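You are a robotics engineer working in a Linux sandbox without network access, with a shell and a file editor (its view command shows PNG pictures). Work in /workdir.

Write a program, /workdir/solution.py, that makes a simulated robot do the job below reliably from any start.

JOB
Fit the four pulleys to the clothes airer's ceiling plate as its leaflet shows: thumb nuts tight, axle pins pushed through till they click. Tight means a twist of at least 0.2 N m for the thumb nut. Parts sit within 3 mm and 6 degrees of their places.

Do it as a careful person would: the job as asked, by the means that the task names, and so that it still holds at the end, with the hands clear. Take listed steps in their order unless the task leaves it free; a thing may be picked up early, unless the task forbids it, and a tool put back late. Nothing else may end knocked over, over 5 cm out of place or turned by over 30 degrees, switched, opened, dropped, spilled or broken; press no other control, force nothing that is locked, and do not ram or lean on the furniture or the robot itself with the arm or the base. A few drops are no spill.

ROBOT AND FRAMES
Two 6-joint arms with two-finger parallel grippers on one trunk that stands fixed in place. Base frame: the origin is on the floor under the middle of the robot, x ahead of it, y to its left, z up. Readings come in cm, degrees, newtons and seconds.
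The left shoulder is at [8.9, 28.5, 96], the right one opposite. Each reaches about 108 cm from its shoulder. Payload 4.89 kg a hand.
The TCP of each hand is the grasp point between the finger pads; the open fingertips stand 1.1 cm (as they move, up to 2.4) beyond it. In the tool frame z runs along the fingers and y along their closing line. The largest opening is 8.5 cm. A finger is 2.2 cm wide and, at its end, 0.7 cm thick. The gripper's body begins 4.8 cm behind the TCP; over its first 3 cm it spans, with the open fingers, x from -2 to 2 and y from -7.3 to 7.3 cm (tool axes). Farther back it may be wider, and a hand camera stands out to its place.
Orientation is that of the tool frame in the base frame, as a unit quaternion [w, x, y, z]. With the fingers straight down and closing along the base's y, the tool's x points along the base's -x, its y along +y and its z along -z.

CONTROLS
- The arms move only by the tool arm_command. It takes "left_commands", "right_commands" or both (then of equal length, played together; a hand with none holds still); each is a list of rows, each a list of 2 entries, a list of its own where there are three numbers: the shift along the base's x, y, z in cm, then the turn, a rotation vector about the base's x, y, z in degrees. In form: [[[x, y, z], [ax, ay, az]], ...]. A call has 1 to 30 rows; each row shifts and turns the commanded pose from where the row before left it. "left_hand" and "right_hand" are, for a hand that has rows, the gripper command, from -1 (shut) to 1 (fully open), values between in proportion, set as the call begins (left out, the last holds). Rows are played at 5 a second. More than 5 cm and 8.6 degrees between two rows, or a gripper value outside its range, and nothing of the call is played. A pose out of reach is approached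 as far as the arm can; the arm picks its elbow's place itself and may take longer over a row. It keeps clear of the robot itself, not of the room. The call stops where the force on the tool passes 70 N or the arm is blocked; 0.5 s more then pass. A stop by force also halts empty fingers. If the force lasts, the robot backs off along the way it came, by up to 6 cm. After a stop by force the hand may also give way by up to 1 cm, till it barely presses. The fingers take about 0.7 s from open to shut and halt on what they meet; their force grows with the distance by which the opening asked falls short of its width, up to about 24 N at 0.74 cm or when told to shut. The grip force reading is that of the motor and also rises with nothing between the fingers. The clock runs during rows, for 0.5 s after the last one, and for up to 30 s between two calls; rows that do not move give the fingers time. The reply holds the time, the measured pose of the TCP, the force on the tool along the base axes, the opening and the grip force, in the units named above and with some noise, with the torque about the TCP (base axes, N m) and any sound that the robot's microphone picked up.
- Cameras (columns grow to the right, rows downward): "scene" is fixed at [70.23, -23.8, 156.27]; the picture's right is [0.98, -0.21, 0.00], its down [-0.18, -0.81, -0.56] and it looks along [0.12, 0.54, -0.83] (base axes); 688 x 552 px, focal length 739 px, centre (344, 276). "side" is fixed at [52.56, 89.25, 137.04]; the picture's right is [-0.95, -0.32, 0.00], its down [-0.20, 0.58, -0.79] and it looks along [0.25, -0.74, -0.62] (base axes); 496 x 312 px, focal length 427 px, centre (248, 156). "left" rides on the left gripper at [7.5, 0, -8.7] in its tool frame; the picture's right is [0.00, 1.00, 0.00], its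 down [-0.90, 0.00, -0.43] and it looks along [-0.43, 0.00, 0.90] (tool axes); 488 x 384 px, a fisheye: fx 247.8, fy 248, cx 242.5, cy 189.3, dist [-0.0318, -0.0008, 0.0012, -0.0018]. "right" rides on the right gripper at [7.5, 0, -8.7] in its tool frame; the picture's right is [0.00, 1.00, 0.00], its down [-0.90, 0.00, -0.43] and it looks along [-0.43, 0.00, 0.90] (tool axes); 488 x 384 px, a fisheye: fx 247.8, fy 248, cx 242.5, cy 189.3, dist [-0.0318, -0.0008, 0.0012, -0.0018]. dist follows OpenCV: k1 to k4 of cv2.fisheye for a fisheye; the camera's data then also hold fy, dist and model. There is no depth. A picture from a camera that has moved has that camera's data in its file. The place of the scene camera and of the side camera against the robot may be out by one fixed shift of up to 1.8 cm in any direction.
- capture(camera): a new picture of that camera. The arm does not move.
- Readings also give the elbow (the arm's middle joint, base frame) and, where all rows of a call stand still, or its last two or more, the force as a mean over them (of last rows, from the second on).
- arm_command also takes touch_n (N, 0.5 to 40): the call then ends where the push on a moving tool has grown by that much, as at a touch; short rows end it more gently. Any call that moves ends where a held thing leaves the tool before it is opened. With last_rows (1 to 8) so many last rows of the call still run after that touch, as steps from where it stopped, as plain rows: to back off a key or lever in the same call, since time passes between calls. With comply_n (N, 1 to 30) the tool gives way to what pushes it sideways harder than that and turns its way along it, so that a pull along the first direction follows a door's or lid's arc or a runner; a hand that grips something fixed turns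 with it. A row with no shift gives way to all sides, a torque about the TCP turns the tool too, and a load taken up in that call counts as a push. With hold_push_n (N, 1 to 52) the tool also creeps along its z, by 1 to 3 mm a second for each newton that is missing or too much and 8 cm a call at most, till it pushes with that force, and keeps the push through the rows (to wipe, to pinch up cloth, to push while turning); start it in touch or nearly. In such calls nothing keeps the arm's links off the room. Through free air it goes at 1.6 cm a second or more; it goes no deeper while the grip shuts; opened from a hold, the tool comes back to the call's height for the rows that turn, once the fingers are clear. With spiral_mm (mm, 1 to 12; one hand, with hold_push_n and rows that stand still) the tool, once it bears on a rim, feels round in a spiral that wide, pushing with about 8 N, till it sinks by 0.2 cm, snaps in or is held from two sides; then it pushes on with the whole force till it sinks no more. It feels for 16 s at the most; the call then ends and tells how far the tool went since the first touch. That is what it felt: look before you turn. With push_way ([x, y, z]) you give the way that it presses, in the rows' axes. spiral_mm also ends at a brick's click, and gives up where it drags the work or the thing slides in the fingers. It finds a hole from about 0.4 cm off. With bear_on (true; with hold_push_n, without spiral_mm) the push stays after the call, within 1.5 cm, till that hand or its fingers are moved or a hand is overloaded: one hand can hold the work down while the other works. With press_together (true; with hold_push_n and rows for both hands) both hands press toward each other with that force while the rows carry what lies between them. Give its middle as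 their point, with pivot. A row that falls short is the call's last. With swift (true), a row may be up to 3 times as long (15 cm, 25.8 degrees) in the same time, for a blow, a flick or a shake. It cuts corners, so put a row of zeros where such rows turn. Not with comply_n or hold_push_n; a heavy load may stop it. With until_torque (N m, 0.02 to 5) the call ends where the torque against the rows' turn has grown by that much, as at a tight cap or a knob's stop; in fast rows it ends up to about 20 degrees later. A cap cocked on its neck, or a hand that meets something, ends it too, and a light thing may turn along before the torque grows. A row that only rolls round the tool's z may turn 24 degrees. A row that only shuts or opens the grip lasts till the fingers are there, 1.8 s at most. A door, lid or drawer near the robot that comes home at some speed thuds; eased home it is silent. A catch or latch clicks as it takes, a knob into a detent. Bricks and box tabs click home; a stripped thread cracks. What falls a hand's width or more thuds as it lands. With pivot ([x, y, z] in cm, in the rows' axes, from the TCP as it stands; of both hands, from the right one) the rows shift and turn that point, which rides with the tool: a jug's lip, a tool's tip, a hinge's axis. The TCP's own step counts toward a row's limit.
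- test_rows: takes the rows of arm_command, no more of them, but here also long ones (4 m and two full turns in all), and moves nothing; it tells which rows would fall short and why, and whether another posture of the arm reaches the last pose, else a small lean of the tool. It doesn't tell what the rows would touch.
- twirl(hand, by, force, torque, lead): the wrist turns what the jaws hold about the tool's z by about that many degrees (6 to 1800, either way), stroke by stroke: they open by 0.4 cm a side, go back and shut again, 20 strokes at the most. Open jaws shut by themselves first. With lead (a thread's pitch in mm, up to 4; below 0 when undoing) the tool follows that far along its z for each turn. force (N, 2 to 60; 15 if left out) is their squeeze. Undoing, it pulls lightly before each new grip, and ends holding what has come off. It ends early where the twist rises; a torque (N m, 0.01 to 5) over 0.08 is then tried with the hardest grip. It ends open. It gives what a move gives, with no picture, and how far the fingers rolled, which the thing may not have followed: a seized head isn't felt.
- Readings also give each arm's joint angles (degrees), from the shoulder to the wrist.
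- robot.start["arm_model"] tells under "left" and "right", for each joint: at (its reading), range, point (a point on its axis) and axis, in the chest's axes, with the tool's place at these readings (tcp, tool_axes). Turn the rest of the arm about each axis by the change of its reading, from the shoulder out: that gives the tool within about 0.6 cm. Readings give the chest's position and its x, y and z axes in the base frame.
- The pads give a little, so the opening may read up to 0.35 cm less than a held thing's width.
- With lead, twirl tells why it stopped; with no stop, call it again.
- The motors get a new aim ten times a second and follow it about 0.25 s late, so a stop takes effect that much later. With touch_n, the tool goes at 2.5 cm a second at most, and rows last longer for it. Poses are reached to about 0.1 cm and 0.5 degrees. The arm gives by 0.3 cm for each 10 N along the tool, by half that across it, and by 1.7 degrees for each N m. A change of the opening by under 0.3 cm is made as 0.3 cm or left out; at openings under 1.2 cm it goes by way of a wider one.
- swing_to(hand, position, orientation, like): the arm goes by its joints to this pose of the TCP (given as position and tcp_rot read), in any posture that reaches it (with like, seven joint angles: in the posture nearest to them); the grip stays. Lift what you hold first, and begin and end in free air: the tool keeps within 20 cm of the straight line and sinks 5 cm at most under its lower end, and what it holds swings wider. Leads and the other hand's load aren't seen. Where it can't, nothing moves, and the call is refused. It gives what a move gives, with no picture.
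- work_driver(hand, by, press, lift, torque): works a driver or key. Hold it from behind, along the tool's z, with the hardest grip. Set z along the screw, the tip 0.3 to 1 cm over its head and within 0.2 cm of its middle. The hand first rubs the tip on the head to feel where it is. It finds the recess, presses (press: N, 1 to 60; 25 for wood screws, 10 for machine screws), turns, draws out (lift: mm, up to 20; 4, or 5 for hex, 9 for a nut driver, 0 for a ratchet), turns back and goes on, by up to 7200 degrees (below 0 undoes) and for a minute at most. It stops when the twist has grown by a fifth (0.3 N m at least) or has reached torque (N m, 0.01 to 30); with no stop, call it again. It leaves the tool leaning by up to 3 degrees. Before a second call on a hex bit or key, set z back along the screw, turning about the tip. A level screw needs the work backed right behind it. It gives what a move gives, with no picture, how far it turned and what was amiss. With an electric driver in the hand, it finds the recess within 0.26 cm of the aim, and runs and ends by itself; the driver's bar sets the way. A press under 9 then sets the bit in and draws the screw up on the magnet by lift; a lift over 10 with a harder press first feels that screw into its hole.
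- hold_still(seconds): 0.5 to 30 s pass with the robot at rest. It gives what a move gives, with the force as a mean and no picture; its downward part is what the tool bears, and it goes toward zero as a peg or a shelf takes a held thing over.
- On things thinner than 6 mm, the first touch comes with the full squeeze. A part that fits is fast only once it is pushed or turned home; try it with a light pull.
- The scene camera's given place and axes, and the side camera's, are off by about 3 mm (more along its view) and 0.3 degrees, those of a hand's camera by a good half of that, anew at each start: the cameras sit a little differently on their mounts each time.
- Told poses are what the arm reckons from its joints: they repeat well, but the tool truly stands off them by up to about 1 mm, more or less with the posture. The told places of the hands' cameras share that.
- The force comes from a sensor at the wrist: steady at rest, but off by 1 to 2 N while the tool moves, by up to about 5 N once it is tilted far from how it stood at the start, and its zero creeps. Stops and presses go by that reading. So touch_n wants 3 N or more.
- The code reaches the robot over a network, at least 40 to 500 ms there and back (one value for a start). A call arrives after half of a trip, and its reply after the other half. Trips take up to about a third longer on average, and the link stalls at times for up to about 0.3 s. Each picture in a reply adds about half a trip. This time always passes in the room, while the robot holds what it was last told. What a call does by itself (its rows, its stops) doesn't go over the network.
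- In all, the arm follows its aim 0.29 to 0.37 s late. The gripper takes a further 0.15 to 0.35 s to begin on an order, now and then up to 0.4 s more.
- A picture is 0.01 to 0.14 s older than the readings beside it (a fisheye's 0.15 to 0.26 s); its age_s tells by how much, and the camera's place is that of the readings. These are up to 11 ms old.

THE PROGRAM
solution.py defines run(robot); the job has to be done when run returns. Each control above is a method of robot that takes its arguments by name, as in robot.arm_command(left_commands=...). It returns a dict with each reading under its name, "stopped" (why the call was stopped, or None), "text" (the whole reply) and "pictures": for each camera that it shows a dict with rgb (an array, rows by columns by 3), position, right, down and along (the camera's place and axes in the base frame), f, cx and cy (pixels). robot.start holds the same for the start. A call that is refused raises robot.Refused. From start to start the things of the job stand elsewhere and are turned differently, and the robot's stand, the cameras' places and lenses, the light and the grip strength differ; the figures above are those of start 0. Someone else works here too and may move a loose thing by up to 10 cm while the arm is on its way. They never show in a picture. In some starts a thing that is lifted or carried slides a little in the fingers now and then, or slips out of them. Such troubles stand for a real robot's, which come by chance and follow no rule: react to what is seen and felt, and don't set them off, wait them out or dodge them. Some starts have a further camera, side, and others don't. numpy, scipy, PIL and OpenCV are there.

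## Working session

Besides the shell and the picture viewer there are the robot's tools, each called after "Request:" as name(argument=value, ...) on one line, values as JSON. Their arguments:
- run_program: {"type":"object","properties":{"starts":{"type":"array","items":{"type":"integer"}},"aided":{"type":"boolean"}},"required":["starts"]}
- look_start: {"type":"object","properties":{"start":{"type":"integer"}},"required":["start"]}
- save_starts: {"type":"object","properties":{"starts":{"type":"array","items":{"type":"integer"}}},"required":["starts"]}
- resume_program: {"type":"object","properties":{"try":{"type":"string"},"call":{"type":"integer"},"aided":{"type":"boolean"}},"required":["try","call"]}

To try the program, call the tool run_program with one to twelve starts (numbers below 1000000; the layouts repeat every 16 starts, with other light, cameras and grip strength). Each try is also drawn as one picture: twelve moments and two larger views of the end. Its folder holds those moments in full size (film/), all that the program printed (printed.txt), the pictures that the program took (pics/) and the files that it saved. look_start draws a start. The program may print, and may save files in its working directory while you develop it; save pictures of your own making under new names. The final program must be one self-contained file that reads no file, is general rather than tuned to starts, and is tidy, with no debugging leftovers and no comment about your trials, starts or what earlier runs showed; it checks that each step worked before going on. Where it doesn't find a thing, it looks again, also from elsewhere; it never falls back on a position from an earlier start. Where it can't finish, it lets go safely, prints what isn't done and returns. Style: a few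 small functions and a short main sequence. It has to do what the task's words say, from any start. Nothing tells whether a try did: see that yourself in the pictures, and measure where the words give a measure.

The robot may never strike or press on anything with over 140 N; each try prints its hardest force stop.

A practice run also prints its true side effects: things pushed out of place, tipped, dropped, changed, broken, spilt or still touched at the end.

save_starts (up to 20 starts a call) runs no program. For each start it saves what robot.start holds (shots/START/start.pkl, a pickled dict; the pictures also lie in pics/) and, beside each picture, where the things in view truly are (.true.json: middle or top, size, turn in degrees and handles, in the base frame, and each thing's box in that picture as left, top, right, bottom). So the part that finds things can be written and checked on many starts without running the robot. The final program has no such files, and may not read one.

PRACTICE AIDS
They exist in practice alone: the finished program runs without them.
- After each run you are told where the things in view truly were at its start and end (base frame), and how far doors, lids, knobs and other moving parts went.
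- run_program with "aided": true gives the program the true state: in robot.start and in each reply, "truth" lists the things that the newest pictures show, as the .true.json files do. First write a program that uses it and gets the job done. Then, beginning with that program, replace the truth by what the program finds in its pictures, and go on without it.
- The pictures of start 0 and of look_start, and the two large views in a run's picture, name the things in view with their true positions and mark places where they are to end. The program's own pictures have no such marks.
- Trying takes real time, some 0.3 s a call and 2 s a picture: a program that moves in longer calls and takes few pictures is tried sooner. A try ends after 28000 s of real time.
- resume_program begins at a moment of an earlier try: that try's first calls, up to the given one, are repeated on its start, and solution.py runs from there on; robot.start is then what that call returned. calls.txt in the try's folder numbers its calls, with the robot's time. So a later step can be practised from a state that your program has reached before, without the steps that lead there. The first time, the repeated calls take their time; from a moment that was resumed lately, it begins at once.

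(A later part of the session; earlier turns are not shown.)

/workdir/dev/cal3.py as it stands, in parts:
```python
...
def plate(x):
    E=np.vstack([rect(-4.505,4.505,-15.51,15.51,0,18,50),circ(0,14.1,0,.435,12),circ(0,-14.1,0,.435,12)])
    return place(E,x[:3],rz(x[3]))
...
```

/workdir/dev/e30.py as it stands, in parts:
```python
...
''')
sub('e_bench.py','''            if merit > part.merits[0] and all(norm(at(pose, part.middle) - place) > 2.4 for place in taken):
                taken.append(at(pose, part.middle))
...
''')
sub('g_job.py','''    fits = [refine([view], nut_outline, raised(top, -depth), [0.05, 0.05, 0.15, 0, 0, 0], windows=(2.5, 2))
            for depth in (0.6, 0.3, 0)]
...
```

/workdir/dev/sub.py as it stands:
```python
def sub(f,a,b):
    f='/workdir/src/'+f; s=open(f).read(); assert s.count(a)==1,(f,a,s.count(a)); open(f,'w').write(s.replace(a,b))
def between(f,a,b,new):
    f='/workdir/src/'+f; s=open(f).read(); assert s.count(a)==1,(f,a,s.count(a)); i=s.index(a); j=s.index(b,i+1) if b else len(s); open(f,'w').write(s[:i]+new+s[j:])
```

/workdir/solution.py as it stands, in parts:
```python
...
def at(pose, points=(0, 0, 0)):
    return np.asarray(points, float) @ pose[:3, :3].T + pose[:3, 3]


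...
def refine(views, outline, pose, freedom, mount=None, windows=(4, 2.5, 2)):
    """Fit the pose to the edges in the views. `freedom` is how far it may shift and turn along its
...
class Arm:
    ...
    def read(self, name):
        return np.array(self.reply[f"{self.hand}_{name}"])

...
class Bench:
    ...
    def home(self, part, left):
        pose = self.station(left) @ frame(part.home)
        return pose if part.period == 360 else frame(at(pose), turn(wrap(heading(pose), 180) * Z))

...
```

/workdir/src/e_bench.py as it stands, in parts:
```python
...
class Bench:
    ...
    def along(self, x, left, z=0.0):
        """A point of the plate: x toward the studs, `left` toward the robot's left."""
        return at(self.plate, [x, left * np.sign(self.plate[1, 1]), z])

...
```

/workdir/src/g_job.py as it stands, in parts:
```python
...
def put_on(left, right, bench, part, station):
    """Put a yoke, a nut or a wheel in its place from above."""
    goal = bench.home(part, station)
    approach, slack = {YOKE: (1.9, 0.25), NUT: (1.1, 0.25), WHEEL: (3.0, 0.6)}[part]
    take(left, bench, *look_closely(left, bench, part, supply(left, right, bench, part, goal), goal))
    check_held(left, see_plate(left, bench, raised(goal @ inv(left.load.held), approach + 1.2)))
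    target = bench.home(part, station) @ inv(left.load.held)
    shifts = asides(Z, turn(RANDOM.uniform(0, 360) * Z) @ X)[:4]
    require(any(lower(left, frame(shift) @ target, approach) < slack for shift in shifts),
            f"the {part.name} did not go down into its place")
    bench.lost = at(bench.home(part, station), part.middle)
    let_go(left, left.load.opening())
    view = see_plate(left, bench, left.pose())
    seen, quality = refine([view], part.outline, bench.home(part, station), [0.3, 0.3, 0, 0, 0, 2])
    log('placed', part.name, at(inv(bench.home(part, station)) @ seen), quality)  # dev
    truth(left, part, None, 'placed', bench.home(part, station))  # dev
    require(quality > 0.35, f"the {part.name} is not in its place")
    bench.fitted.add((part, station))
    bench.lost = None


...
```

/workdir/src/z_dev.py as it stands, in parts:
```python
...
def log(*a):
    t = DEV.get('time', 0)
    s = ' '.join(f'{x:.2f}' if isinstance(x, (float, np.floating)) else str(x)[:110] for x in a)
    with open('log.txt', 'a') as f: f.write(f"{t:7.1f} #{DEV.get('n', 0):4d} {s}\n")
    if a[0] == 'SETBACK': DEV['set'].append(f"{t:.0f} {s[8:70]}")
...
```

```bash
cd /workdir/dev; cat > e31.py <<'E'
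from sub import *
sub('g_job.py','''    seen, quality = refine([view], part.outline, bench.home(part, station), [0.3, 0.3, 0, 0, 0, 2])
    log('placed', part.name, at(inv(bench.home(part, station)) @ seen), quality)  # dev
''','''    _, quality = refine([view], part.outline, bench.home(part, station), [0.3, 0.3, 0, 0, 0, 2])
    log('placed', part.name, at(inv(bench.home(part, station)) @ _), quality)  # dev
''')
E
python e31.py; cd ..; cat > build.sh <<'E'
#!/bin/sh
# dev: with logging; final: without
cd /workdir/src
if [ "$1" = final ]; then cat [a-g]_*.py | grep -v '  # dev$' > ../solution.py; else cat [a-g]_*.py z_dev.py $2 > ../solution.py; fi
python - <<'PY'
import ast,re
s=open('/workdir/solution.py').read()
s=re.sub(r'\n+(# -{20})',r'\n\n\n\1',s); s=re.sub(r'\n{4,}','\n\n\n',s)
ast.parse(s); open('/workdir/solution.py','w').write(s)
PY
E
./build.sh final; wc -l solution.py; md5sum solution.py; cp solution.py dev/final_028.py; sed -n '665,880p' solution.py
```

```text
1417 solution.py
4a9c21d075693eea605ed39904493891  solution.py
        return View(picture, 0 if self.load else float(self.read("width")), self.mount)


# ---------------------------------------------------------------- the things on the bench

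BENCH = np.array([80.0, 22.0, 72.0])   # rough middle of the area that is searched
LOOKOUTS = [((-8, 14, 24), 0, 0), ((8, 8, 20), 0, 15), ((8, -12, 20), -15, 25), ((-4, -8, 23), 0, 5),
            ((-12, -14, 20), -20, 0), ((-14, 4, 18), 0, 0), ((6, 18, 18), 0, 10), ((2, -2, 16), 0, 15)]


def alike(part, a, b, angle):
    """Whether two poses of a part head the same way to within the angle."""
    return not part.period or abs(wrap(heading(a) - heading(b), part.period)) < angle


class Bench:
    """Where the plate and the parts were last seen."""

    def __init__(self):
        self.plate = None
        self.loose = {part: [] for part in PARTS}   # poses of those that lie ready to be taken
        self.laid_out = {}                          # their poses at the beginning
        self.fitted = set()                         # of (part, station)
        self.lost = None                            # near where a part lies that has to be found again

    def level(self):
        return self.plate[2, 3] + PLATE.low[2]

    def skew(self):
        return wrap(heading(self.plate), 180)

    def along(self, x, left, z=0.0):
        """A point of the plate: x toward the studs, `left` toward the robot's left."""
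        return at(self.plate, [x, left * np.sign(self.plate[1, 1]), z])

    def station(self, left):
        return frame(self.along(-2.25, left), self.plate[:3, :3])

    def home(self, part, left):
        pose = self.station(left) @ frame(part.home)
        return pose if part.period == 360 else frame(at(pose), turn(wrap(heading(pose), 180) * Z))

    def known(self, part):
        return self.loose[part] + [self.home(kind, left) for kind, left in self.fitted if kind is part]

    def forget(self, part, pose):
        self.loose[part] = [other for other in self.loose[part] if other is not pose]
        self.lost = at(pose, part.middle)

    def remember(self, part, pose):
        self.loose[part].append(pose)
        self.lost = None

    def gaps(self, points):
        """How far the points are from the plate, the racks and the parts."""
        things = [([PLATE], self.plate)] + [([STUD], self.station(left)) for left in STATIONS]
        for part in PARTS:
            things += [(part.solids, pose) for pose in self.known(part)]
            things += [([part.rack], pose) for pose in self.laid_out[part] if part.rack]
        flat = points.reshape(-1, 3)
        gaps, low = np.full(len(flat), 3.0), flat[:, 2] < self.level() + 8
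        for solids, pose in things:
            near = low & (abs(flat - at(pose)) < (20 if solids[0] is PLATE else 10)).all(1)
            gaps[near] = np.minimum(gaps[near], distance(solids, pose, flat[near]))
        return gaps.reshape(points.shape[:-1])

    def beyond(self, points, *more):
        """How far the points lie outside the area over which the job's things were spread."""
        spread = [at(self.plate, [x, y, 0]) for x in (-4.5, 4.5) for y in (-15.5, 15.5)]
        spread += [at(pose, part.middle) for part in PARTS for pose in self.laid_out[part]]
        sides = ConvexHull([point[:2] for point in spread + list(more)]).equations
        return (points[..., :2] @ sides[:, :2].T + sides[:, 2]).max(-1)

    def room(self, points):
        """How far the points are from everything; outside the area, things may stand ever higher."""
        more = [Z, 40 * Y, -40 * Y] + ([] if self.lost is None else [self.lost])
        top = self.level() + 1.5 * np.clip(self.beyond(points, *more) - 6, 0, None)
        return np.minimum(points[..., 2] - top, self.gaps(points))

    def settle(self, part, pose):
        """List a part as ready if it stands as it should, in its rack or free on the bench."""
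        level = part.resting(np.r_[at(pose)[:2], self.level()], turn(heading(pose) * Z))
        ready = abs(pose[2, 3] - level[2, 3]) < 0.35 and self.gaps(at(level, part.hull)).min() > 0.2
        for place in self.laid_out[part] if part.rack else []:
            if norm(at(place) - at(pose)) < 0.6 and alike(part, place, pose, 15):
                level[2, 3], ready = place[2, 3], True
        if ready and (abs(pose[2, 0]) < 0.2 if part.rack else pose[2, 2] > 0.96):
            self.remember(part, level)

    def fit_plate(self, view, guess, least, windows=(4, 2.5, 2)):
        """Bring the plate's pose up to date if it is seen well enough near the guess."""
        pose, quality = refine([view], plate_outline, guess, [0.5, 0.5, 0, 0, 0, 2], windows=windows)
        if quality > least:
            self.plate = pose
        return quality > least

    def spot(self, views, part, centre, reach):
        """Poses of level parts of one kind at the height of `centre`, the clearest first."""
        yaws = np.arange(-part.period / 2, part.period / 2 + 1, 10)
        matches, poses = [], []
        for view in views:
            for score, pose in scan(view, part.outline, centre, reach, yaws, 0.2, 8):
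                if score > 0.35:
                    score, pose = scan(view, part.outline, at(pose), 1, yaws, 0.2)[0]
                    window = np.clip(80 / norm(view.eye - at(pose)), 2.5, 5)
                    fits = [refine([view], part.outline, spun(pose, yaw * Z), [0.5, 0.5, 0, 0, 0, 8],
                                   windows=(window, 2.5, 2)) for yaw in (0, -5, 5)]
                    pose, quality = max(fits, key=lambda fit: fit[1])
                    matches.append((score + quality, pose))
        taken = [at(self.home(part, left), part.middle) for left in STATIONS]
        for merit, pose in sorted(matches, key=lambda match: -match[0]):
            middle = at(pose, part.middle)
            if merit > part.merits[0] and all(norm(middle - place) > 2.4 for place in taken):
                taken.append(middle)
                poses.append(pose)
        return poses

    def count(self, views, part):
        """List the loose parts of one kind; those in a rack lie in a row."""
        def in_row(a, b):
            along, across = abs(at(inv(a) @ b))[[0, 1] if part is WHEEL else [1, 0]]
            return along < 17 and across < 0.6 + 0.1 * along and alike(part, a, b, 15)

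        poses = self.spot(views, part, np.r_[BENCH[:2], self.level() + part.height], 36)
        if part.rack:
            poses = max(([b for b in poses if in_row(a, b)][:4] for a in poses), key=len, default=[])
        self.loose[part] = poses[:4 - sum(kind is part for kind, _ in self.fitted)]


def look_around(arm, lookouts, scatter=0):
    """Views from the lookouts, or from up to `scatter` beside them."""
    views = []
    for offset, yaw, pitch in lookouts:
        x, y, spin = RANDOM.uniform(-scatter, scatter, 3)
        pose = frame(BENCH + offset + [x, y, 0], turn((yaw + 4 * spin) * Z) @ turn(-pitch * Y) @ DOWN)
        if not scatter or arm.reaches(pose, 0):
            arm.go(pose, 8.5)
            views.append(arm.look())
    return views


def calibrate(arm, bench, views):
    """Find the plate, and with it how the hand's camera sits and which side the studs are on."""
    yaws, centre = np.arange(-90, 90, 3), BENCH - PLATE.low[2] * Z
    matches = [(*scan(view, plate_outline, centre, 25, yaws, 0.4)[0], view) for view in views]
    _, plate, view = max(matches, key=lambda match: match[0])
    plate, quality = refine([view], plate_outline, plate, [1, 1, 2, 0, 0, 3], windows=(6, 3, 2))
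    require(quality > 0.7, "the plate is not to be seen")
    close = []
    for offset, yaw, pitch in (((0, -8, 7), 70, 0), ((0, 0, 7), 0, 22), ((0, 8, 7), -70, 0),
                               ((2, 0, 12), 0, 0)):
        arm.go(plate @ frame(offset, turn(yaw * Z) @ turn(-pitch * Y) @ DOWN))
        close.append(arm.look())
    plate, quality = refine(close, plate_outline, plate, [1, 1, 1, 0, 0, 2], arm.mount, (6, 3, 2, 2))
    require(quality > 0.85, "the plate has moved")
    studs = np.array([[2.35 + x, left + y, z] for left in STATIONS for z in (0, 0.7, 1.4)
                      for x in (-0.3, 0, 0.3) for y in (-0.3, 0, 0.3)])
    ways = [plate, spun(plate, 180 * Z)]
    contrast = [close[-1].sample(GREY, close[-1].pixels(at(way, studs))).reshape(4, -1).std(1).sum()
                for way in ways]
    bench.plate = ways[int(np.argmax(contrast))]
    for view in views:
        view.correct(arm.mount)


def survey(left, right, bench):
    right.go(PARKED["right"], 0)
    views = look_around(left, LOOKOUTS[:4])
    calibrate(left, bench, views)
    for part in PARTS:
        bench.count(views, part)
        if len(bench.loose[part]) < 4:
            views += look_around(left, LOOKOUTS[len(views):])
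            bench.count(views, part)
        bench.laid_out[part] = list(bench.loose[part])


def close_views(arm, bench, point):
    """Views of a point of the bench from three sides."""
    outward, views = np.degrees(np.arctan2(*(point - arm.pivots[0])[1::-1])), []
    for yaw in (-55, 0, 55):
        for lean in (0, 10, 20, 30):
            rotation = attitude(outward + yaw, turn(outward * Z) @ (-lean * Y)) @ turn(-20 * Y)
            pose = frame(np.r_[point[:2], bench.level()], rotation) @ frame((-2.5, 0, -11))
            if arm.reaches(pose, 0) and bench.room(at(pose, hand_points(8.5))).min() > 1:
                arm.go(pose, 8.5)
                views.append(arm.look())
                break
    return views


def find_lost(arm, bench, part):
    """Search outward from where a part was lost, and look twice at what is found."""
    def look(centre, reach, merit):
        ticks = np.arange(-reach, reach, 0.3)
        seeds = np.array(list(product(ticks, ticks, (0.6, 1.4, 2.2)))) + np.r_[centre[:2], bench.level()]
        seeds, views = seeds[bench.gaps(seeds) > 0], close_views(arm, bench, centre)
        others = [at(pose, part.middle) for pose in bench.known(part)]
        if not views or not len(seeds):
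            return None
        score, pose = search(views, part, seeds, bench.level(), others)
        return pose if score > merit else None

    steps = sorted(np.array(list(product(range(-3, 4), range(-3, 4), [0]))) * 13.0, key=norm)
    for centre in bench.lost + np.array(steps):
        pose = look(centre, 8, 0.85 * part.merits[1]) if bench.beyond(centre, bench.lost) < 8 else None
        if pose is not None and (pose := look(at(pose, part.middle), 2.5, part.merits[1])) is not None:
            bench.lost = at(pose, part.middle)
            return pose
    raise Setback(f"a {part.name} is not to be found")


# ---------------------------------------------------------------- fetching and carrying

# How deep a part may lie between the fingertips, and how far off their middle.
FIRM = (0.6, 0.35), (0, 0.6, -0.6)
```

```bash
cd /workdir/dev; grep -n "along(" ../solution.py; cat > e32.py <<'E'
from sub import *
sub('e_bench.py','def along(self, x, left, z=0.0):','def along(self, x, left):')
sub('e_bench.py','np.sign(self.plate[1, 1]), z])','np.sign(self.plate[1, 1]), 0])')
E
python e32.py; cd ..; ./build.sh final; cp solution.py dev/final_028.py; md5sum solution.py
```

```text
696:    def along(self, x, left, z=0.0):
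701:        return frame(self.along(-2.25, left), self.plate[:3, :3])
1264:        poses.append(frame(bench.along(x, left) - rotation @ [1.1, 0, 2.37], rotation))
37a684af9eb9f5af4f611185c896f9a7  solution.py
```

Request:
run_program(starts=[448,449,451,452,454,455,456,457,458,461,466,469])

```text
start 448: the program ran to its end; ended at 1219 s after 633 calls; force stops 0; side effects: none; picture: runs/028_start448/film.png
truly, at the start (base frame, cm): ceiling plate middle [78.5, 26.3, 72.9], turned -86.0 degrees; pulley yoke middle [93.1, 42.5, 73.7], turned -67.0 degrees; pulley wheel middle [69.9, 47.8, 74.4], turned -92.0 degrees; pulley yoke middle [94.8, 31.6, 73.7], turned -120.0 degrees; pulley wheel middle [74.9, 47.6, 74.4], turned -92.0 degrees; pulley yoke middle [93.7, 24.6, 73.7], turned -96.0 degrees; pulley wheel middle [79.9, 47.4, 74.4], turned -92.0 degrees; pulley yoke middle [97.0, 17.8, 73.7], turned -110.0 degrees; pulley wheel middle [84.9, 47.3, 74.4], turned -92.0 degrees; thumb nut middle [88.0, 10.5, 72.7], turned 164.0 degrees; axle pin middle [65.4, 37.0, 73.5], turned -88.0 degrees; thumb nut middle [102.0, 10.6, 72.7], turned -117.0 degrees; axle pin middle [65.5, 32.0, 73.5], turned -88.0 degrees; thumb nut middle [69.7, 6.0, 72.7], turned -36.0 degrees; axle pin middle [65.7, 27.0, 73.5], turned -88.0 degrees; thumb nut middle [75.6, 6.5, 72.7], turned 133.0 degrees
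truly, at the end (base frame, cm): ceiling plate middle [78.7, 26.3, 72.9], turned -86.0 degrees; pulley yoke middle [78.0, 37.1, 74.1], turned -85.0 degrees; pulley wheel middle [77.2, 15.4, 74.9], turned -85.0 degrees; pulley yoke middle [79.7, 15.6, 74.1], turned -85.0 degrees; pulley wheel middle [75.5, 36.9, 74.9], turned -85.0 degrees; pulley yoke middle [78.6, 30.0, 74.1], turned -86.0 degrees; pulley wheel middle [76.1, 29.8, 74.9], turned -86.0 degrees; pulley yoke middle [79.1, 22.7, 74.1], turned -85.0 degrees; pulley wheel middle [76.6, 22.5, 74.9], turned -85.0 degrees; thumb nut middle [80.1, 37.2, 73.4], turned 170.0 degrees; axle pin middle [75.1, 36.9, 75.0], turned -85.0 degrees; thumb nut middle [81.8, 15.7, 73.4], turned -101.0 degrees; axle pin middle [76.8, 15.3, 75.0], turned -85.0 degrees; thumb nut middle [81.2, 22.9, 73.4], turned -19.0 degrees; axle pin middle [75.7, 29.7, 75.0], turned -86.0 degrees; thumb nut middle [80.7, 30.1, 73.4], turned 149.0 degrees
While trying to screw thumb nut 4 on: the fingers missed the thumb nut.
All four pulleys are fitted, the nuts tight and the pins home.

start 449: the program ran to its end; ended at 1438 s after 631 calls; force stops 0; side effects: none; picture: runs/028_start449/film.png
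truly, at the start (base frame, cm): ceiling plate middle [81.7, 18.0, 72.9], turned -95.0 degrees; pulley yoke middle [90.7, 39.3, 73.7], turned -125.0 degrees; pulley wheel middle [67.2, 46.5, 74.4], turned -89.0 degrees; pulley yoke middle [93.0, 26.1, 73.7], turned -90.0 degrees; pulley wheel middle [72.2, 46.6, 74.4], turned -89.0 degrees; pulley yoke middle [92.8, 18.5, 73.7], turned -102.0 degrees; pulley wheel middle [77.2, 46.7, 74.4], turned -89.0 degrees; pulley yoke middle [92.6, 10.6, 73.7], turned -92.0 degrees; pulley wheel middle [82.2, 46.9, 74.4], turned -89.0 degrees; thumb nut middle [93.2, 4.1, 72.7], turned 123.0 degrees; axle pin middle [71.2, 36.1, 73.5], turned -87.0 degrees; thumb nut middle [70.8, 0.4, 72.7], turned -91.0 degrees; axle pin middle [71.5, 31.1, 73.5], turned -87.0 degrees; thumb nut middle [62.8, 19.3, 72.7], turned -38.0 degrees; axle pin middle [71.7, 26.2, 73.5], turned -87.0 degrees; thumb nut middle [64.5, 7.8, 72.7], turned 122.0 degrees
truly, at the end (base frame, cm): ceiling plate middle [82.1, 18.1, 72.9], turned -95.0 degrees; pulley yoke middle [81.2, 7.4, 74.1], turned -96.0 degrees; pulley wheel middle [78.7, 7.6, 74.9], turned -95.0 degrees; pulley yoke middle [83.3, 28.8, 74.1], turned -95.0 degrees; pulley wheel middle [79.4, 14.7, 74.9], turned -95.0 degrees; pulley yoke middle [82.6, 21.7, 74.1], turned -95.0 degrees; pulley wheel middle [80.8, 29.1, 74.9], turned -95.0 degrees; pulley yoke middle [81.9, 14.5, 74.1], turned -95.0 degrees; pulley wheel middle [80.0, 21.9, 74.9], turned -95.0 degrees; thumb nut middle [84.7, 21.5, 73.4], turned 119.0 degrees; axle pin middle [78.3, 7.6, 75.0], turned -95.0 degrees; thumb nut middle [84.0, 14.3, 73.4], turned -83.0 degrees; axle pin middle [80.4, 29.1, 75.0],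 turned -95.0 degrees; thumb nut middle [85.4, 28.6, 73.4], turned -40.0 degrees; axle pin middle [79.0, 14.8, 75.0], turned -95.0 degrees; thumb nut middle [83.3, 7.1, 73.4], turned 129.0 degrees
While trying to screw thumb nut 1 on: the fingers missed the thumb nut.
All four pulleys are fitted, the nuts tight and the pins home.

start 451: the program ran to its end; ended at 1240 s after 615 calls; force stops 0; side effects: none; picture: runs/028_start451/film.png
truly, at the start (base frame, cm): ceiling plate middle [86.3, 17.5, 72.9], turned -90.0 degrees; pulley yoke middle [98.2, 30.1, 73.7], turned -98.0 degrees; pulley wheel middle [83.4, 38.2, 74.4], turned -89.0 degrees; pulley yoke middle [96.1, 21.2, 73.7], turned -77.0 degrees; pulley wheel middle [88.4, 38.3, 74.4], turned -89.0 degrees; pulley yoke middle [98.8, 15.6, 73.7], turned -89.0 degrees; pulley wheel middle [93.4, 38.3, 74.4], turned -89.0 degrees; pulley yoke middle [97.0, 2.0, 73.7], turned -101.0 degrees; pulley wheel middle [98.4, 38.4, 74.4], turned -89.0 degrees; thumb nut middle [79.4, -2.6, 72.7], turned -119.0 degrees; axle pin middle [74.8, 27.6, 73.5], turned -82.0 degrees; thumb nut middle [77.6, 5.2, 72.7], turned -53.0 degrees; axle pin middle [75.5, 22.6, 73.5], turned -82.0 degrees; thumb nut middle [70.6, -1.3, 72.7], turned -2.0 degrees; axle pin middle [76.2, 17.6, 73.5], turned -82.0 degrees; thumb nut middle [68.6, 7.0, 72.7], turned 124.0 degrees
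truly, at the end (base frame, cm): ceiling plate middle [86.4, 17.5, 72.9], turned -90.0 degrees; pulley yoke middle [86.6, 28.3, 74.1], turned -90.0 degrees; pulley wheel middle [84.0, 28.3, 74.9], turned -90.0 degrees; pulley yoke middle [86.6, 21.1, 74.1], turned -90.0 degrees; pulley wheel middle [84.1, 21.1, 74.9], turned -90.0 degrees; pulley yoke middle [86.6, 13.9, 74.1], turned -90.0 degrees; pulley wheel middle [84.1, 13.9, 74.9], turned -90.0 degrees; pulley yoke middle [86.6, 6.6, 74.1], turned -90.0 degrees; pulley wheel middle [84.1, 6.7, 74.9], turned -90.0 degrees; thumb nut middle [88.7, 13.9, 73.4], turned -101.0 degrees; axle pin middle [83.7, 28.3, 75.0], turned -90.0 degrees; thumb nut middle [88.7, 28.3, 73.4], turned -59.0 degrees; axle pin middle [83.7, 21.1, 75.0], turned -90.0 degrees; thumb nut middle [88.7, 6.7, 73.4], turned 13.0 degrees; axle pin middle [83.7, 6.7, 75.0], turned -90.0 degrees; thumb nut middle [88.7, 21.1, 73.4], turned 135.0 degrees
All four pulleys are fitted, the nuts tight and the pins home.

start 452: the program ran to its end; ended at 1422 s after 702 calls; force stops 0; side effects: none; picture: runs/028_start452/film.png
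truly, at the start (base frame, cm): ceiling plate middle [80.0, 17.7, 72.9], turned -86.0 degrees; pulley yoke middle [92.1, 35.0, 73.7], turned -81.0 degrees; pulley wheel middle [68.7, 41.0, 74.4], turned -96.0 degrees; pulley yoke middle [90.8, 20.7, 73.7], turned -85.0 degrees; pulley wheel middle [73.6, 40.4, 74.4], turned -96.0 degrees; pulley yoke middle [93.6, 14.6, 73.7], turned -89.0 degrees; pulley wheel middle [78.6, 39.9, 74.4], turned -96.0 degrees; pulley yoke middle [91.6, 3.4, 73.7], turned -70.0 degrees; pulley wheel middle [83.6, 39.3, 74.4], turned -96.0 degrees; thumb nut middle [70.4, -3.7, 72.7], turned -116.0 degrees; axle pin middle [69.5, 32.2, 73.5], turned -104.0 degrees; thumb nut middle [62.4, 4.4, 72.7], turned 4.0 degrees; axle pin middle [68.3, 27.4, 73.5], turned -104.0 degrees; thumb nut middle [68.5, 3.5, 72.7], turned -130.0 degrees; axle pin middle [67.1, 22.5, 73.5], turned -104.0 degrees; thumb nut middle [81.1, -1.9, 72.7], turned -104.0 degrees
truly, at the end (base frame, cm): ceiling plate middle [80.2, 17.7, 72.9], turned -86.0 degrees; pulley yoke middle [81.2, 7.0, 74.1], turned -88.0 degrees; pulley wheel middle [78.7, 6.9, 74.9], turned -88.0 degrees; pulley yoke middle [79.7, 28.5, 74.1], turned -86.0 degrees; pulley wheel middle [78.1, 14.0, 74.9], turned -86.0 degrees; pulley yoke middle [80.2, 21.4, 74.1], turned -86.0 degrees; pulley wheel middle [77.1, 28.4, 74.9], turned -86.0 degrees; pulley yoke middle [80.7, 14.2, 74.1], turned -86.0 degrees; pulley wheel middle [77.6, 21.2, 74.9], turned -86.0 degrees; thumb nut middle [82.8, 14.3, 73.4], turned -97.0 degrees; axle pin middle [78.3, 6.9, 75.0], turned -88.0 degrees; thumb nut middle [83.3, 7.1, 73.4], turned 72.0 degrees; axle pin middle [76.7, 28.3, 75.0],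 turned -86.0 degrees; thumb nut middle [81.7, 28.7, 73.4], turned -122.0 degrees; axle pin middle [77.3, 21.2, 75.0], turned -86.0 degrees; thumb nut middle [82.3, 21.5, 73.4], turned -83.0 degrees
While trying to screw thumb nut 4 on: the part slipped out of the fingers.
While trying to screw thumb nut 4 on: the part slipped out of the fingers.
All four pulleys are fitted, the nuts tight and the pins home.

start 454: the program ran to its end; ended at 1137 s after 607 calls; force stops 0; side effects: none; picture: runs/028_start454/film.png
truly, at the start (base frame, cm): ceiling plate middle [81.4, 28.4, 72.9], turned -94.0 degrees; pulley yoke middle [93.4, 43.3, 73.7], turned -77.0 degrees; pulley wheel middle [70.1, 52.1, 74.4], turned -92.0 degrees; pulley yoke middle [92.1, 31.1, 73.7], turned -94.0 degrees; pulley wheel middle [75.1, 51.9, 74.4], turned -92.0 degrees; pulley yoke middle [93.0, 23.9, 73.7], turned -90.0 degrees; pulley wheel middle [80.1, 51.7, 74.4], turned -92.0 degrees; pulley yoke middle [92.1, 14.8, 73.7], turned -96.0 degrees; pulley wheel middle [85.1, 51.5, 74.4], turned -92.0 degrees; thumb nut middle [85.0, 6.6, 72.7], turned 27.0 degrees; axle pin middle [68.0, 24.1, 73.5], turned -97.0 degrees; thumb nut middle [66.8, 38.5, 72.7], turned 84.0 degrees; axle pin middle [67.3, 19.2, 73.5], turned -97.0 degrees; thumb nut middle [77.9, 8.4, 72.7], turned 28.0 degrees; axle pin middle [66.7, 14.2, 73.5], turned -97.0 degrees; thumb nut middle [64.0, 2.5, 72.7], turned -80.0 degrees
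truly, at the end (base frame, cm): ceiling plate middle [81.4, 28.5, 72.9], turned -94.0 degrees; pulley yoke middle [82.3, 39.3, 74.1], turned -94.0 degrees; pulley wheel middle [78.2, 17.9, 74.9], turned -94.0 degrees; pulley yoke middle [81.8, 32.1, 74.1], turned -94.0 degrees; pulley wheel middle [79.2, 32.3, 74.9], turned -94.0 degrees; pulley yoke middle [81.3, 25.0, 74.1], turned -94.0 degrees; pulley wheel middle [79.8, 39.5, 74.9], turned -94.0 degrees; pulley yoke middle [80.8, 17.8, 74.1], turned -94.0 degrees; pulley wheel middle [78.8, 25.1, 74.9], turned -94.0 degrees; thumb nut middle [83.4, 24.8, 73.4], turned 29.0 degrees; axle pin middle [79.4, 39.5, 75.0], turned -94.0 degrees; thumb nut middle [84.4, 39.1, 73.4], turned 66.0 degrees; axle pin middle [78.8, 32.3, 75.0], turned -94.0 degrees; thumb nut middle [83.9, 32.0, 73.4], turned 35.0 degrees; axle pin middle [78.4, 25.1, 75.0], turned -94.0 degrees; thumb nut middle [82.9, 17.6, 73.4], turned -69.0 degrees
All four pulleys are fitted, the nuts tight and the pins home.

start 455: the program ran to its end; ended at 1246 s after 643 calls; force stops 0; side effects: none; picture: runs/028_start455/film.png
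truly, at the start (base frame, cm): ceiling plate middle [79.5, 29.3, 72.9], turned -84.0 degrees; pulley yoke middle [88.0, 49.7, 73.7], turned -63.0 degrees; pulley wheel middle [65.1, 49.8, 74.4], turned -91.0 degrees; pulley yoke middle [92.2, 41.5, 73.7], turned -101.0 degrees; pulley wheel middle [70.1, 49.8, 74.4], turned -91.0 degrees; pulley yoke middle [92.7, 34.1, 73.7], turned -113.0 degrees; pulley wheel middle [75.1, 49.7, 74.4], turned -91.0 degrees; pulley yoke middle [91.6, 24.2, 73.7], turned -76.0 degrees; pulley wheel middle [80.1, 49.6, 74.4], turned -91.0 degrees; thumb nut middle [69.6, 17.1, 72.7], turned 144.0 degrees; axle pin middle [68.1, 42.6, 73.5], turned -89.0 degrees; thumb nut middle [78.6, 10.4, 72.7], turned -97.0 degrees; axle pin middle [68.2, 37.6, 73.5], turned -89.0 degrees; thumb nut middle [91.2, 12.5, 72.7], turned -157.0 degrees; axle pin middle [68.3, 32.6, 73.5], turned -89.0 degrees; thumb nut middle [89.8, 18.4, 72.7], turned -12.0 degrees
truly, at the end (base frame, cm): ceiling plate middle [79.6, 29.4, 72.9], turned -84.0 degrees; pulley yoke middle [78.7, 40.2, 74.1], turned -84.0 degrees; pulley wheel middle [78.4, 18.5, 74.9], turned -84.0 degrees; pulley yoke middle [80.9, 18.7, 74.1], turned -84.0 degrees; pulley wheel middle [77.6, 25.6, 74.9], turned -84.0 degrees; pulley yoke middle [79.4, 33.0, 74.1], turned -84.0 degrees; pulley wheel middle [76.1, 40.0, 74.9], turned -84.0 degrees; pulley yoke middle [80.1, 25.9, 74.1], turned -84.0 degrees; pulley wheel middle [76.9, 32.8, 74.9], turned -84.0 degrees; thumb nut middle [81.5, 33.2, 73.4], turned 154.0 degrees; axle pin middle [78.0, 18.4, 75.0], turned -84.0 degrees; thumb nut middle [82.3, 26.1, 73.4], turned -84.0 degrees; axle pin middle [75.7, 39.9,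 75.0], turned -84.0 degrees; thumb nut middle [83.0, 18.9, 73.4], turned -146.0 degrees; axle pin middle [76.5, 32.7, 75.0], turned -84.0 degrees; thumb nut middle [80.7, 40.4, 73.4], turned -6.0 degrees
All four pulleys are fitted, the nuts tight and the pins home.

start 456: the program ran to its end; ended at 1535 s after 822 calls; force stops 0; side effects: none; picture: runs/028_start456/film.png
truly, at the start (base frame, cm): ceiling plate middle [76.5, 19.3, 72.9], turned -89.0 degrees; pulley yoke middle [87.2, 29.8, 73.7], turned -55.0 degrees; pulley wheel middle [68.8, 41.0, 74.4], turned -89.0 degrees; pulley yoke middle [87.0, 19.5, 73.7], turned -73.0 degrees; pulley wheel middle [73.8, 41.1, 74.4], turned -89.0 degrees; pulley yoke middle [89.2, 12.8, 73.7], turned -81.0 degrees; pulley wheel middle [78.8, 41.2, 74.4], turned -89.0 degrees; pulley yoke middle [86.3, 6.0, 73.7], turned -86.0 degrees; pulley wheel middle [83.8, 41.3, 74.4], turned -89.0 degrees; thumb nut middle [56.8, 23.9, 72.7], turned -86.0 degrees; axle pin middle [60.5, 18.1, 73.5], turned -89.0 degrees; thumb nut middle [68.4, -0.3, 72.7], turned 168.0 degrees; axle pin middle [60.6, 13.1, 73.5], turned -89.0 degrees; thumb nut middle [63.9, 23.9, 72.7], turned 136.0 degrees; axle pin middle [60.6, 8.1, 73.5], turned -89.0 degrees; thumb nut middle [74.8, -2.0, 72.7], turned -152.0 degrees
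truly, at the end (base frame, cm): ceiling plate middle [76.9, 19.3, 72.9], turned -90.0 degrees; pulley yoke middle [77.0, 30.1, 74.1], turned -90.0 degrees; pulley wheel middle [74.6, 15.7, 74.9], turned -90.0 degrees; pulley yoke middle [77.1, 22.9, 74.1], turned -90.0 degrees; pulley wheel middle [74.5, 30.1, 74.9], turned -90.0 degrees; pulley yoke middle [77.1, 15.7, 74.1], turned -90.0 degrees; pulley wheel middle [74.6, 22.9, 74.9], turned -90.0 degrees; pulley yoke middle [77.0, 8.5, 74.1], turned -90.0 degrees; pulley wheel middle [74.5, 8.6, 74.9], turned -90.0 degrees; thumb nut middle [79.2, 22.9, 73.4], turned -89.0 degrees; axle pin middle [74.1, 30.1, 75.0], turned -90.0 degrees; thumb nut middle [79.2, 8.5, 73.4], turned -178.0 degrees; axle pin middle [74.2, 22.9, 75.0], turned -90.0 degrees; thumb nut middle [79.2, 30.1, 73.4], turned 144.0 degrees; axle pin middle [74.2, 15.7, 75.0], turned -90.0 degrees; thumb nut middle [79.2, 15.7, 73.4], turned -127.0 degrees
While trying to tighten thumb nut 4: the thumb nut does not get tight.
While trying to tighten thumb nut 4: the thumb nut does not get tight.
All four pulleys are fitted, the nuts tight and the pins home.

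start 457: the program ran to its end; ended at 1318 s after 634 calls; force stops 0; side effects: none; picture: runs/028_start457/film.png
truly, at the start (base frame, cm): ceiling plate middle [75.4, 23.6, 72.9], turned -79.0 degrees; pulley yoke middle [92.1, 35.5, 73.7], turned -81.0 degrees; pulley wheel middle [68.7, 45.5, 74.4], turned -90.0 degrees; pulley yoke middle [91.5, 27.4, 73.7], turned -118.0 degrees; pulley wheel middle [73.7, 45.5, 74.4], turned -90.0 degrees; pulley yoke middle [88.9, 18.3, 73.7], turned -99.0 degrees; pulley wheel middle [78.7, 45.5, 74.4], turned -90.0 degrees; pulley yoke middle [88.0, 11.7, 73.7], turned -90.0 degrees; pulley wheel middle [83.7, 45.5, 74.4], turned -90.0 degrees; thumb nut middle [68.9, -0.1, 72.7], turned -10.0 degrees; axle pin middle [61.7, 34.2, 73.5], turned -89.0 degrees; thumb nut middle [60.6, 14.0, 72.7], turned 17.0 degrees; axle pin middle [61.8, 29.2, 73.5], turned -89.0 degrees; thumb nut middle [85.9, 4.1, 72.7], turned 170.0 degrees; axle pin middle [61.8, 24.2, 73.5], turned -89.0 degrees; thumb nut middle [64.0, 4.3, 72.7], turned -178.0 degrees
truly, at the end (base frame, cm): ceiling plate middle [75.5, 23.5, 72.9], turned -80.0 degrees; pulley yoke middle [73.7, 34.2, 74.1], turned -80.0 degrees; pulley wheel middle [71.2, 33.8, 74.9], turned -80.0 degrees; pulley yoke middle [77.6, 13.0, 74.1], turned -80.0 degrees; pulley wheel middle [72.5, 26.7, 74.9], turned -80.0 degrees; pulley yoke middle [75.0, 27.2, 74.1], turned -80.0 degrees; pulley wheel middle [73.8, 19.6, 74.9], turned -80.0 degrees; pulley yoke middle [76.3, 20.1, 74.1], turned -80.0 degrees; pulley wheel middle [75.1, 12.5, 74.9], turned -79.0 degrees; thumb nut middle [79.7, 13.3, 73.4], turned 17.0 degrees; axle pin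 middle [70.8, 33.7, 75.0], turned -80.0 degrees; thumb nut middle [75.8, 34.6, 73.4], turned 36.0 degrees; axle pin middle [74.7, 12.4, 75.0], turned -79.0 degrees; thumb nut middle [77.1, 27.5, 73.4], turned 132.0 degrees; axle pin middle [72.1, 26.6, 75.0], turned -80.0 degrees; thumb nut middle [78.4, 20.4, 73.4], turned -150.0 degrees
All four pulleys are fitted, the nuts tight and the pins home.

start 458: the program ran to its end; ended at 1225 s after 675 calls; force stops 0; side effects: none; picture: runs/028_start458/film.png
truly, at the start (base frame, cm): ceiling plate middle [71.7, 17.9, 72.9], turned -91.0 degrees; pulley yoke middle [86.4, 28.4, 73.7], turned -70.0 degrees; pulley wheel middle [59.5, 38.6, 74.4], turned -86.0 degrees; pulley yoke middle [85.7, 20.4, 73.7], turned -120.0 degrees; pulley wheel middle [64.5, 39.0, 74.4], turned -86.0 degrees; pulley yoke middle [83.9, 12.5, 73.7], turned -82.0 degrees; pulley wheel middle [69.5, 39.3, 74.4], turned -86.0 degrees; pulley yoke middle [81.8, 6.1, 73.7], turned -86.0 degrees; pulley wheel middle [74.5, 39.7, 74.4], turned -86.0 degrees; thumb nut middle [57.9, 0.3, 72.7], turned -171.0 degrees; axle pin middle [59.8, 24.3, 73.5], turned -78.0 degrees; thumb nut middle [62.7, -0.1, 72.7], turned -6.0 degrees; axle pin middle [60.8, 19.4, 73.5], turned -78.0 degrees; thumb nut middle [62.9, -5.4, 72.7], turned 113.0 degrees; axle pin middle [61.9, 14.5, 73.5], turned -78.0 degrees; thumb nut middle [83.9, -3.1, 72.7], turned -90.0 degrees
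truly, at the end (base frame, cm): ceiling plate middle [72.4, 18.0, 72.9], turned -92.0 degrees; pulley yoke middle [73.0, 28.8, 74.1], turned -92.0 degrees; pulley wheel middle [69.6, 7.2, 74.9], turned -92.0 degrees; pulley yoke middle [72.7, 21.5, 74.1], turned -92.0 degrees; pulley wheel middle [70.2, 21.6, 74.9], turned -92.0 degrees; pulley yoke middle [72.4, 14.4, 74.1], turned -93.0 degrees; pulley wheel middle [70.5, 28.9, 74.9], turned -92.0 degrees; pulley yoke middle [72.2, 7.1, 74.1], turned -92.0 degrees; pulley wheel middle [69.8, 14.5, 74.9], turned -93.0 degrees; thumb nut middle [74.5, 14.3, 73.4], turned -151.0 degrees; axle pin middle [70.1, 28.9, 75.0], turned -92.0 degrees; thumb nut middle [75.1, 28.7, 73.4], turned 14.0 degrees; axle pin middle [69.8, 21.6, 75.0], turned -92.0 degrees; thumb nut middle [74.3, 7.1, 73.4], turned 127.0 degrees; axle pin middle [69.4, 14.5, 75.0], turned -93.0 degrees; thumb nut middle [74.8, 21.5, 73.4], turned -4.0 degrees
While trying to screw thumb nut 2 on: the part slipped out of the fingers.
All four pulleys are fitted, the nuts tight and the pins home.

start 461: the program ran to its end; ended at 1450 s after 642 calls; force stops 0; side effects: none; picture: runs/028_start461/film.png
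truly, at the start (base frame, cm): ceiling plate middle [81.3, 17.5, 72.9], turned -90.0 degrees; pulley yoke middle [92.4, 28.6, 73.7], turned -95.0 degrees; pulley wheel middle [67.0, 39.6, 74.4], turned -85.0 degrees; pulley yoke middle [93.9, 21.5, 73.7], turned -105.0 degrees; pulley wheel middle [71.9, 40.1, 74.4], turned -85.0 degrees; pulley yoke middle [94.8, 14.7, 73.7], turned -76.0 degrees; pulley wheel middle [76.9, 40.5, 74.4], turned -85.0 degrees; pulley yoke middle [91.8, 5.2, 73.7], turned -95.0 degrees; pulley wheel middle [81.9, 41.0, 74.4], turned -85.0 degrees; thumb nut middle [73.2, 4.1, 72.7], turned 89.0 degrees; axle pin middle [67.9, 26.9, 73.5], turned -94.0 degrees; thumb nut middle [68.4, -1.3, 72.7], turned 91.0 degrees; axle pin middle [67.5, 22.0, 73.5], turned -94.0 degrees; thumb nut middle [73.6, 13.3, 72.7], turned -32.0 degrees; axle pin middle [67.2, 17.0, 73.5], turned -94.0 degrees; thumb nut middle [81.7, -6.6, 72.7], turned -60.0 degrees
truly, at the end (base frame, cm): ceiling plate middle [81.7, 17.6, 72.9], turned -91.0 degrees; pulley yoke middle [82.1, 28.4, 74.1], turned -91.0 degrees; pulley wheel middle [79.2, 6.8, 74.9], turned -91.0 degrees; pulley yoke middle [81.9, 21.2, 74.1], turned -91.0 degrees; pulley wheel middle [79.3, 14.1, 74.9], turned -91.0 degrees; pulley yoke middle [81.7, 6.8, 74.1], turned -91.0 degrees; pulley wheel middle [79.6, 28.5, 74.9], turned -91.0 degrees; pulley yoke middle [81.8, 14.1, 74.1], turned -91.0 degrees; pulley wheel middle [79.4, 21.3, 74.9], turned -91.0 degrees; thumb nut middle [84.1, 21.2, 73.4], turned 101.0 degrees; axle pin middle [79.2, 28.5, 75.0], turned -91.0 degrees; thumb nut middle [83.8, 6.8, 73.4], turned 104.0 degrees; axle pin middle [79.0, 21.3, 75.0], turned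 -91.0 degrees; thumb nut middle [84.2, 28.4, 73.4], turned -25.0 degrees; axle pin middle [78.8, 6.9, 75.0], turned -91.0 degrees; thumb nut middle [83.9, 14.0, 73.4], turned -47.0 degrees
All four pulleys are fitted, the nuts tight and the pins home.

start 466: the program ran to its end; ended at 1284 s after 612 calls; force stops 0; side effects: none; picture: runs/028_start466/film.png
truly, at the start (base frame, cm): ceiling plate middle [82.5, 18.5, 72.9], turned -89.0 degrees; pulley yoke middle [95.8, 26.5, 73.7], turned -99.0 degrees; pulley wheel middle [70.7, 38.9, 74.4], turned -83.0 degrees; pulley yoke middle [93.9, 19.7, 73.7], turned -77.0 degrees; pulley wheel middle [75.7, 39.6, 74.4], turned -83.0 degrees; pulley yoke middle [94.9, 12.6, 73.7], turned -86.0 degrees; pulley wheel middle [80.7, 40.2, 74.4], turned -83.0 degrees; pulley yoke middle [97.4, 4.6, 73.7], turned -81.0 degrees; pulley wheel middle [85.6, 40.9, 74.4], turned -83.0 degrees; thumb nut middle [72.3, -0.2, 72.7], turned 32.0 degrees; axle pin middle [68.1, 25.0, 73.5], turned -90.0 degrees; thumb nut middle [62.0, 13.3, 72.7], turned -133.0 degrees; axle pin middle [68.1, 20.0, 73.5], turned -90.0 degrees; thumb nut middle [96.4, -2.3, 72.7], turned 19.0 degrees; axle pin middle [68.1, 15.0, 73.5], turned -90.0 degrees; thumb nut middle [74.4, 16.8, 72.7], turned -71.0 degrees
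truly, at the end (base frame, cm): ceiling plate middle [82.7, 18.5, 72.9], turned -89.0 degrees; pulley yoke middle [82.7, 29.3, 74.1], turned -89.0 degrees; pulley wheel middle [80.4, 14.9, 74.9], turned -89.0 degrees; pulley yoke middle [82.8, 22.1, 74.1], turned -89.0 degrees; pulley wheel middle [80.3, 22.1, 74.9], turned -89.0 degrees; pulley yoke middle [82.9, 14.9, 74.1], turned -89.0 degrees; pulley wheel middle [80.1, 29.3, 74.9], turned -89.0 degrees; pulley yoke middle [83.0, 7.6, 74.1], turned -89.0 degrees; pulley wheel middle [80.5, 7.6, 74.9], turned -89.0 degrees; thumb nut middle [85.0, 14.9, 73.4], turned 48.0 degrees; axle pin middle [79.7, 29.3, 75.0], turned -89.0 degrees; thumb nut middle [84.9, 22.1, 73.4], turned -127.0 degrees; axle pin middle [79.9, 22.1, 75.0], turned -89.0 degrees; thumb nut middle [85.1, 7.7, 73.4], turned 33.0 degrees; axle pin middle [80.0, 14.9, 75.0], turned -89.0 degrees; thumb nut middle [84.8, 29.3, 73.4], turned -69.0 degrees
All four pulleys are fitted, the nuts tight and the pins home.

start 469: the program ran to its end; ended at 1471 s after 698 calls; force stops 0; side effects: none; picture: runs/028_start469/film.png
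truly, at the start (base frame, cm): ceiling plate middle [81.1, 11.6, 72.9], turned 92.0 degrees; pulley yoke middle [96.4, 28.0, 73.7], turned -108.0 degrees; pulley wheel middle [72.7, 40.9, 74.4], turned -95.0 degrees; pulley yoke middle [82.1, 32.5, 73.7], turned -100.0 degrees; pulley wheel middle [77.6, 40.4, 74.4], turned -95.0 degrees; pulley yoke middle [93.5, 12.8, 73.7], turned -104.0 degrees; pulley wheel middle [82.6, 40.0, 74.4], turned -95.0 degrees; pulley yoke middle [92.7, 7.2, 73.7], turned -87.0 degrees; pulley wheel middle [87.6, 39.5, 74.4], turned -95.0 degrees; thumb nut middle [67.7, -2.0, 72.7], turned -20.0 degrees; axle pin middle [69.5, 31.9, 73.5], turned -93.0 degrees; thumb nut middle [68.4, 8.8, 72.7], turned -176.0 degrees; axle pin middle [69.2, 26.9, 73.5], turned -93.0 degrees; thumb nut middle [104.6, -3.9, 72.7], turned -136.0 degrees; axle pin middle [68.9, 21.9, 73.5], turned -93.0 degrees; thumb nut middle [98.5, -2.6, 72.7], turned 134.0 degrees
truly, at the end (base frame, cm): ceiling plate middle [80.5, 11.8, 72.9], turned 94.0 degrees; pulley yoke middle [81.0, 1.0, 74.1], turned 94.0 degrees; pulley wheel middle [83.4, 1.1, 74.9], turned -87.0 degrees; pulley yoke middle [79.6, 22.6, 74.1], turned 93.0 degrees; pulley wheel middle [83.1, 8.3, 74.9], turned -87.0 degrees; pulley yoke middle [80.1, 15.3, 74.1], turned 93.0 degrees; pulley wheel middle [82.2, 22.7, 74.9], turned -87.0 degrees; pulley yoke middle [80.5, 8.1, 74.1], turned 93.0 degrees; pulley wheel middle [82.7, 15.5, 74.9], turned -86.0 degrees; thumb nut middle [78.0, 15.2, 73.4], turned 7.0 degrees; axle pin middle [83.9, 1.2, 75.0], turned 94.0 degrees; thumb nut middle [77.5, 22.4, 73.4], turned -162.0 degrees; axle pin middle [83.5, 8.3, 75.0], turned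 93.0 degrees; thumb nut middle [78.9, 0.9, 73.4], turned -126.0 degrees; axle pin middle [82.6, 22.7, 75.0], turned 93.0 degrees; thumb nut middle [78.4, 8.1, 73.4], turned 141.0 degrees
While trying to fit axle pin 1: the axle pin is out of reach.
All four pulleys are fitted, the nuts tight and the pins home.
```

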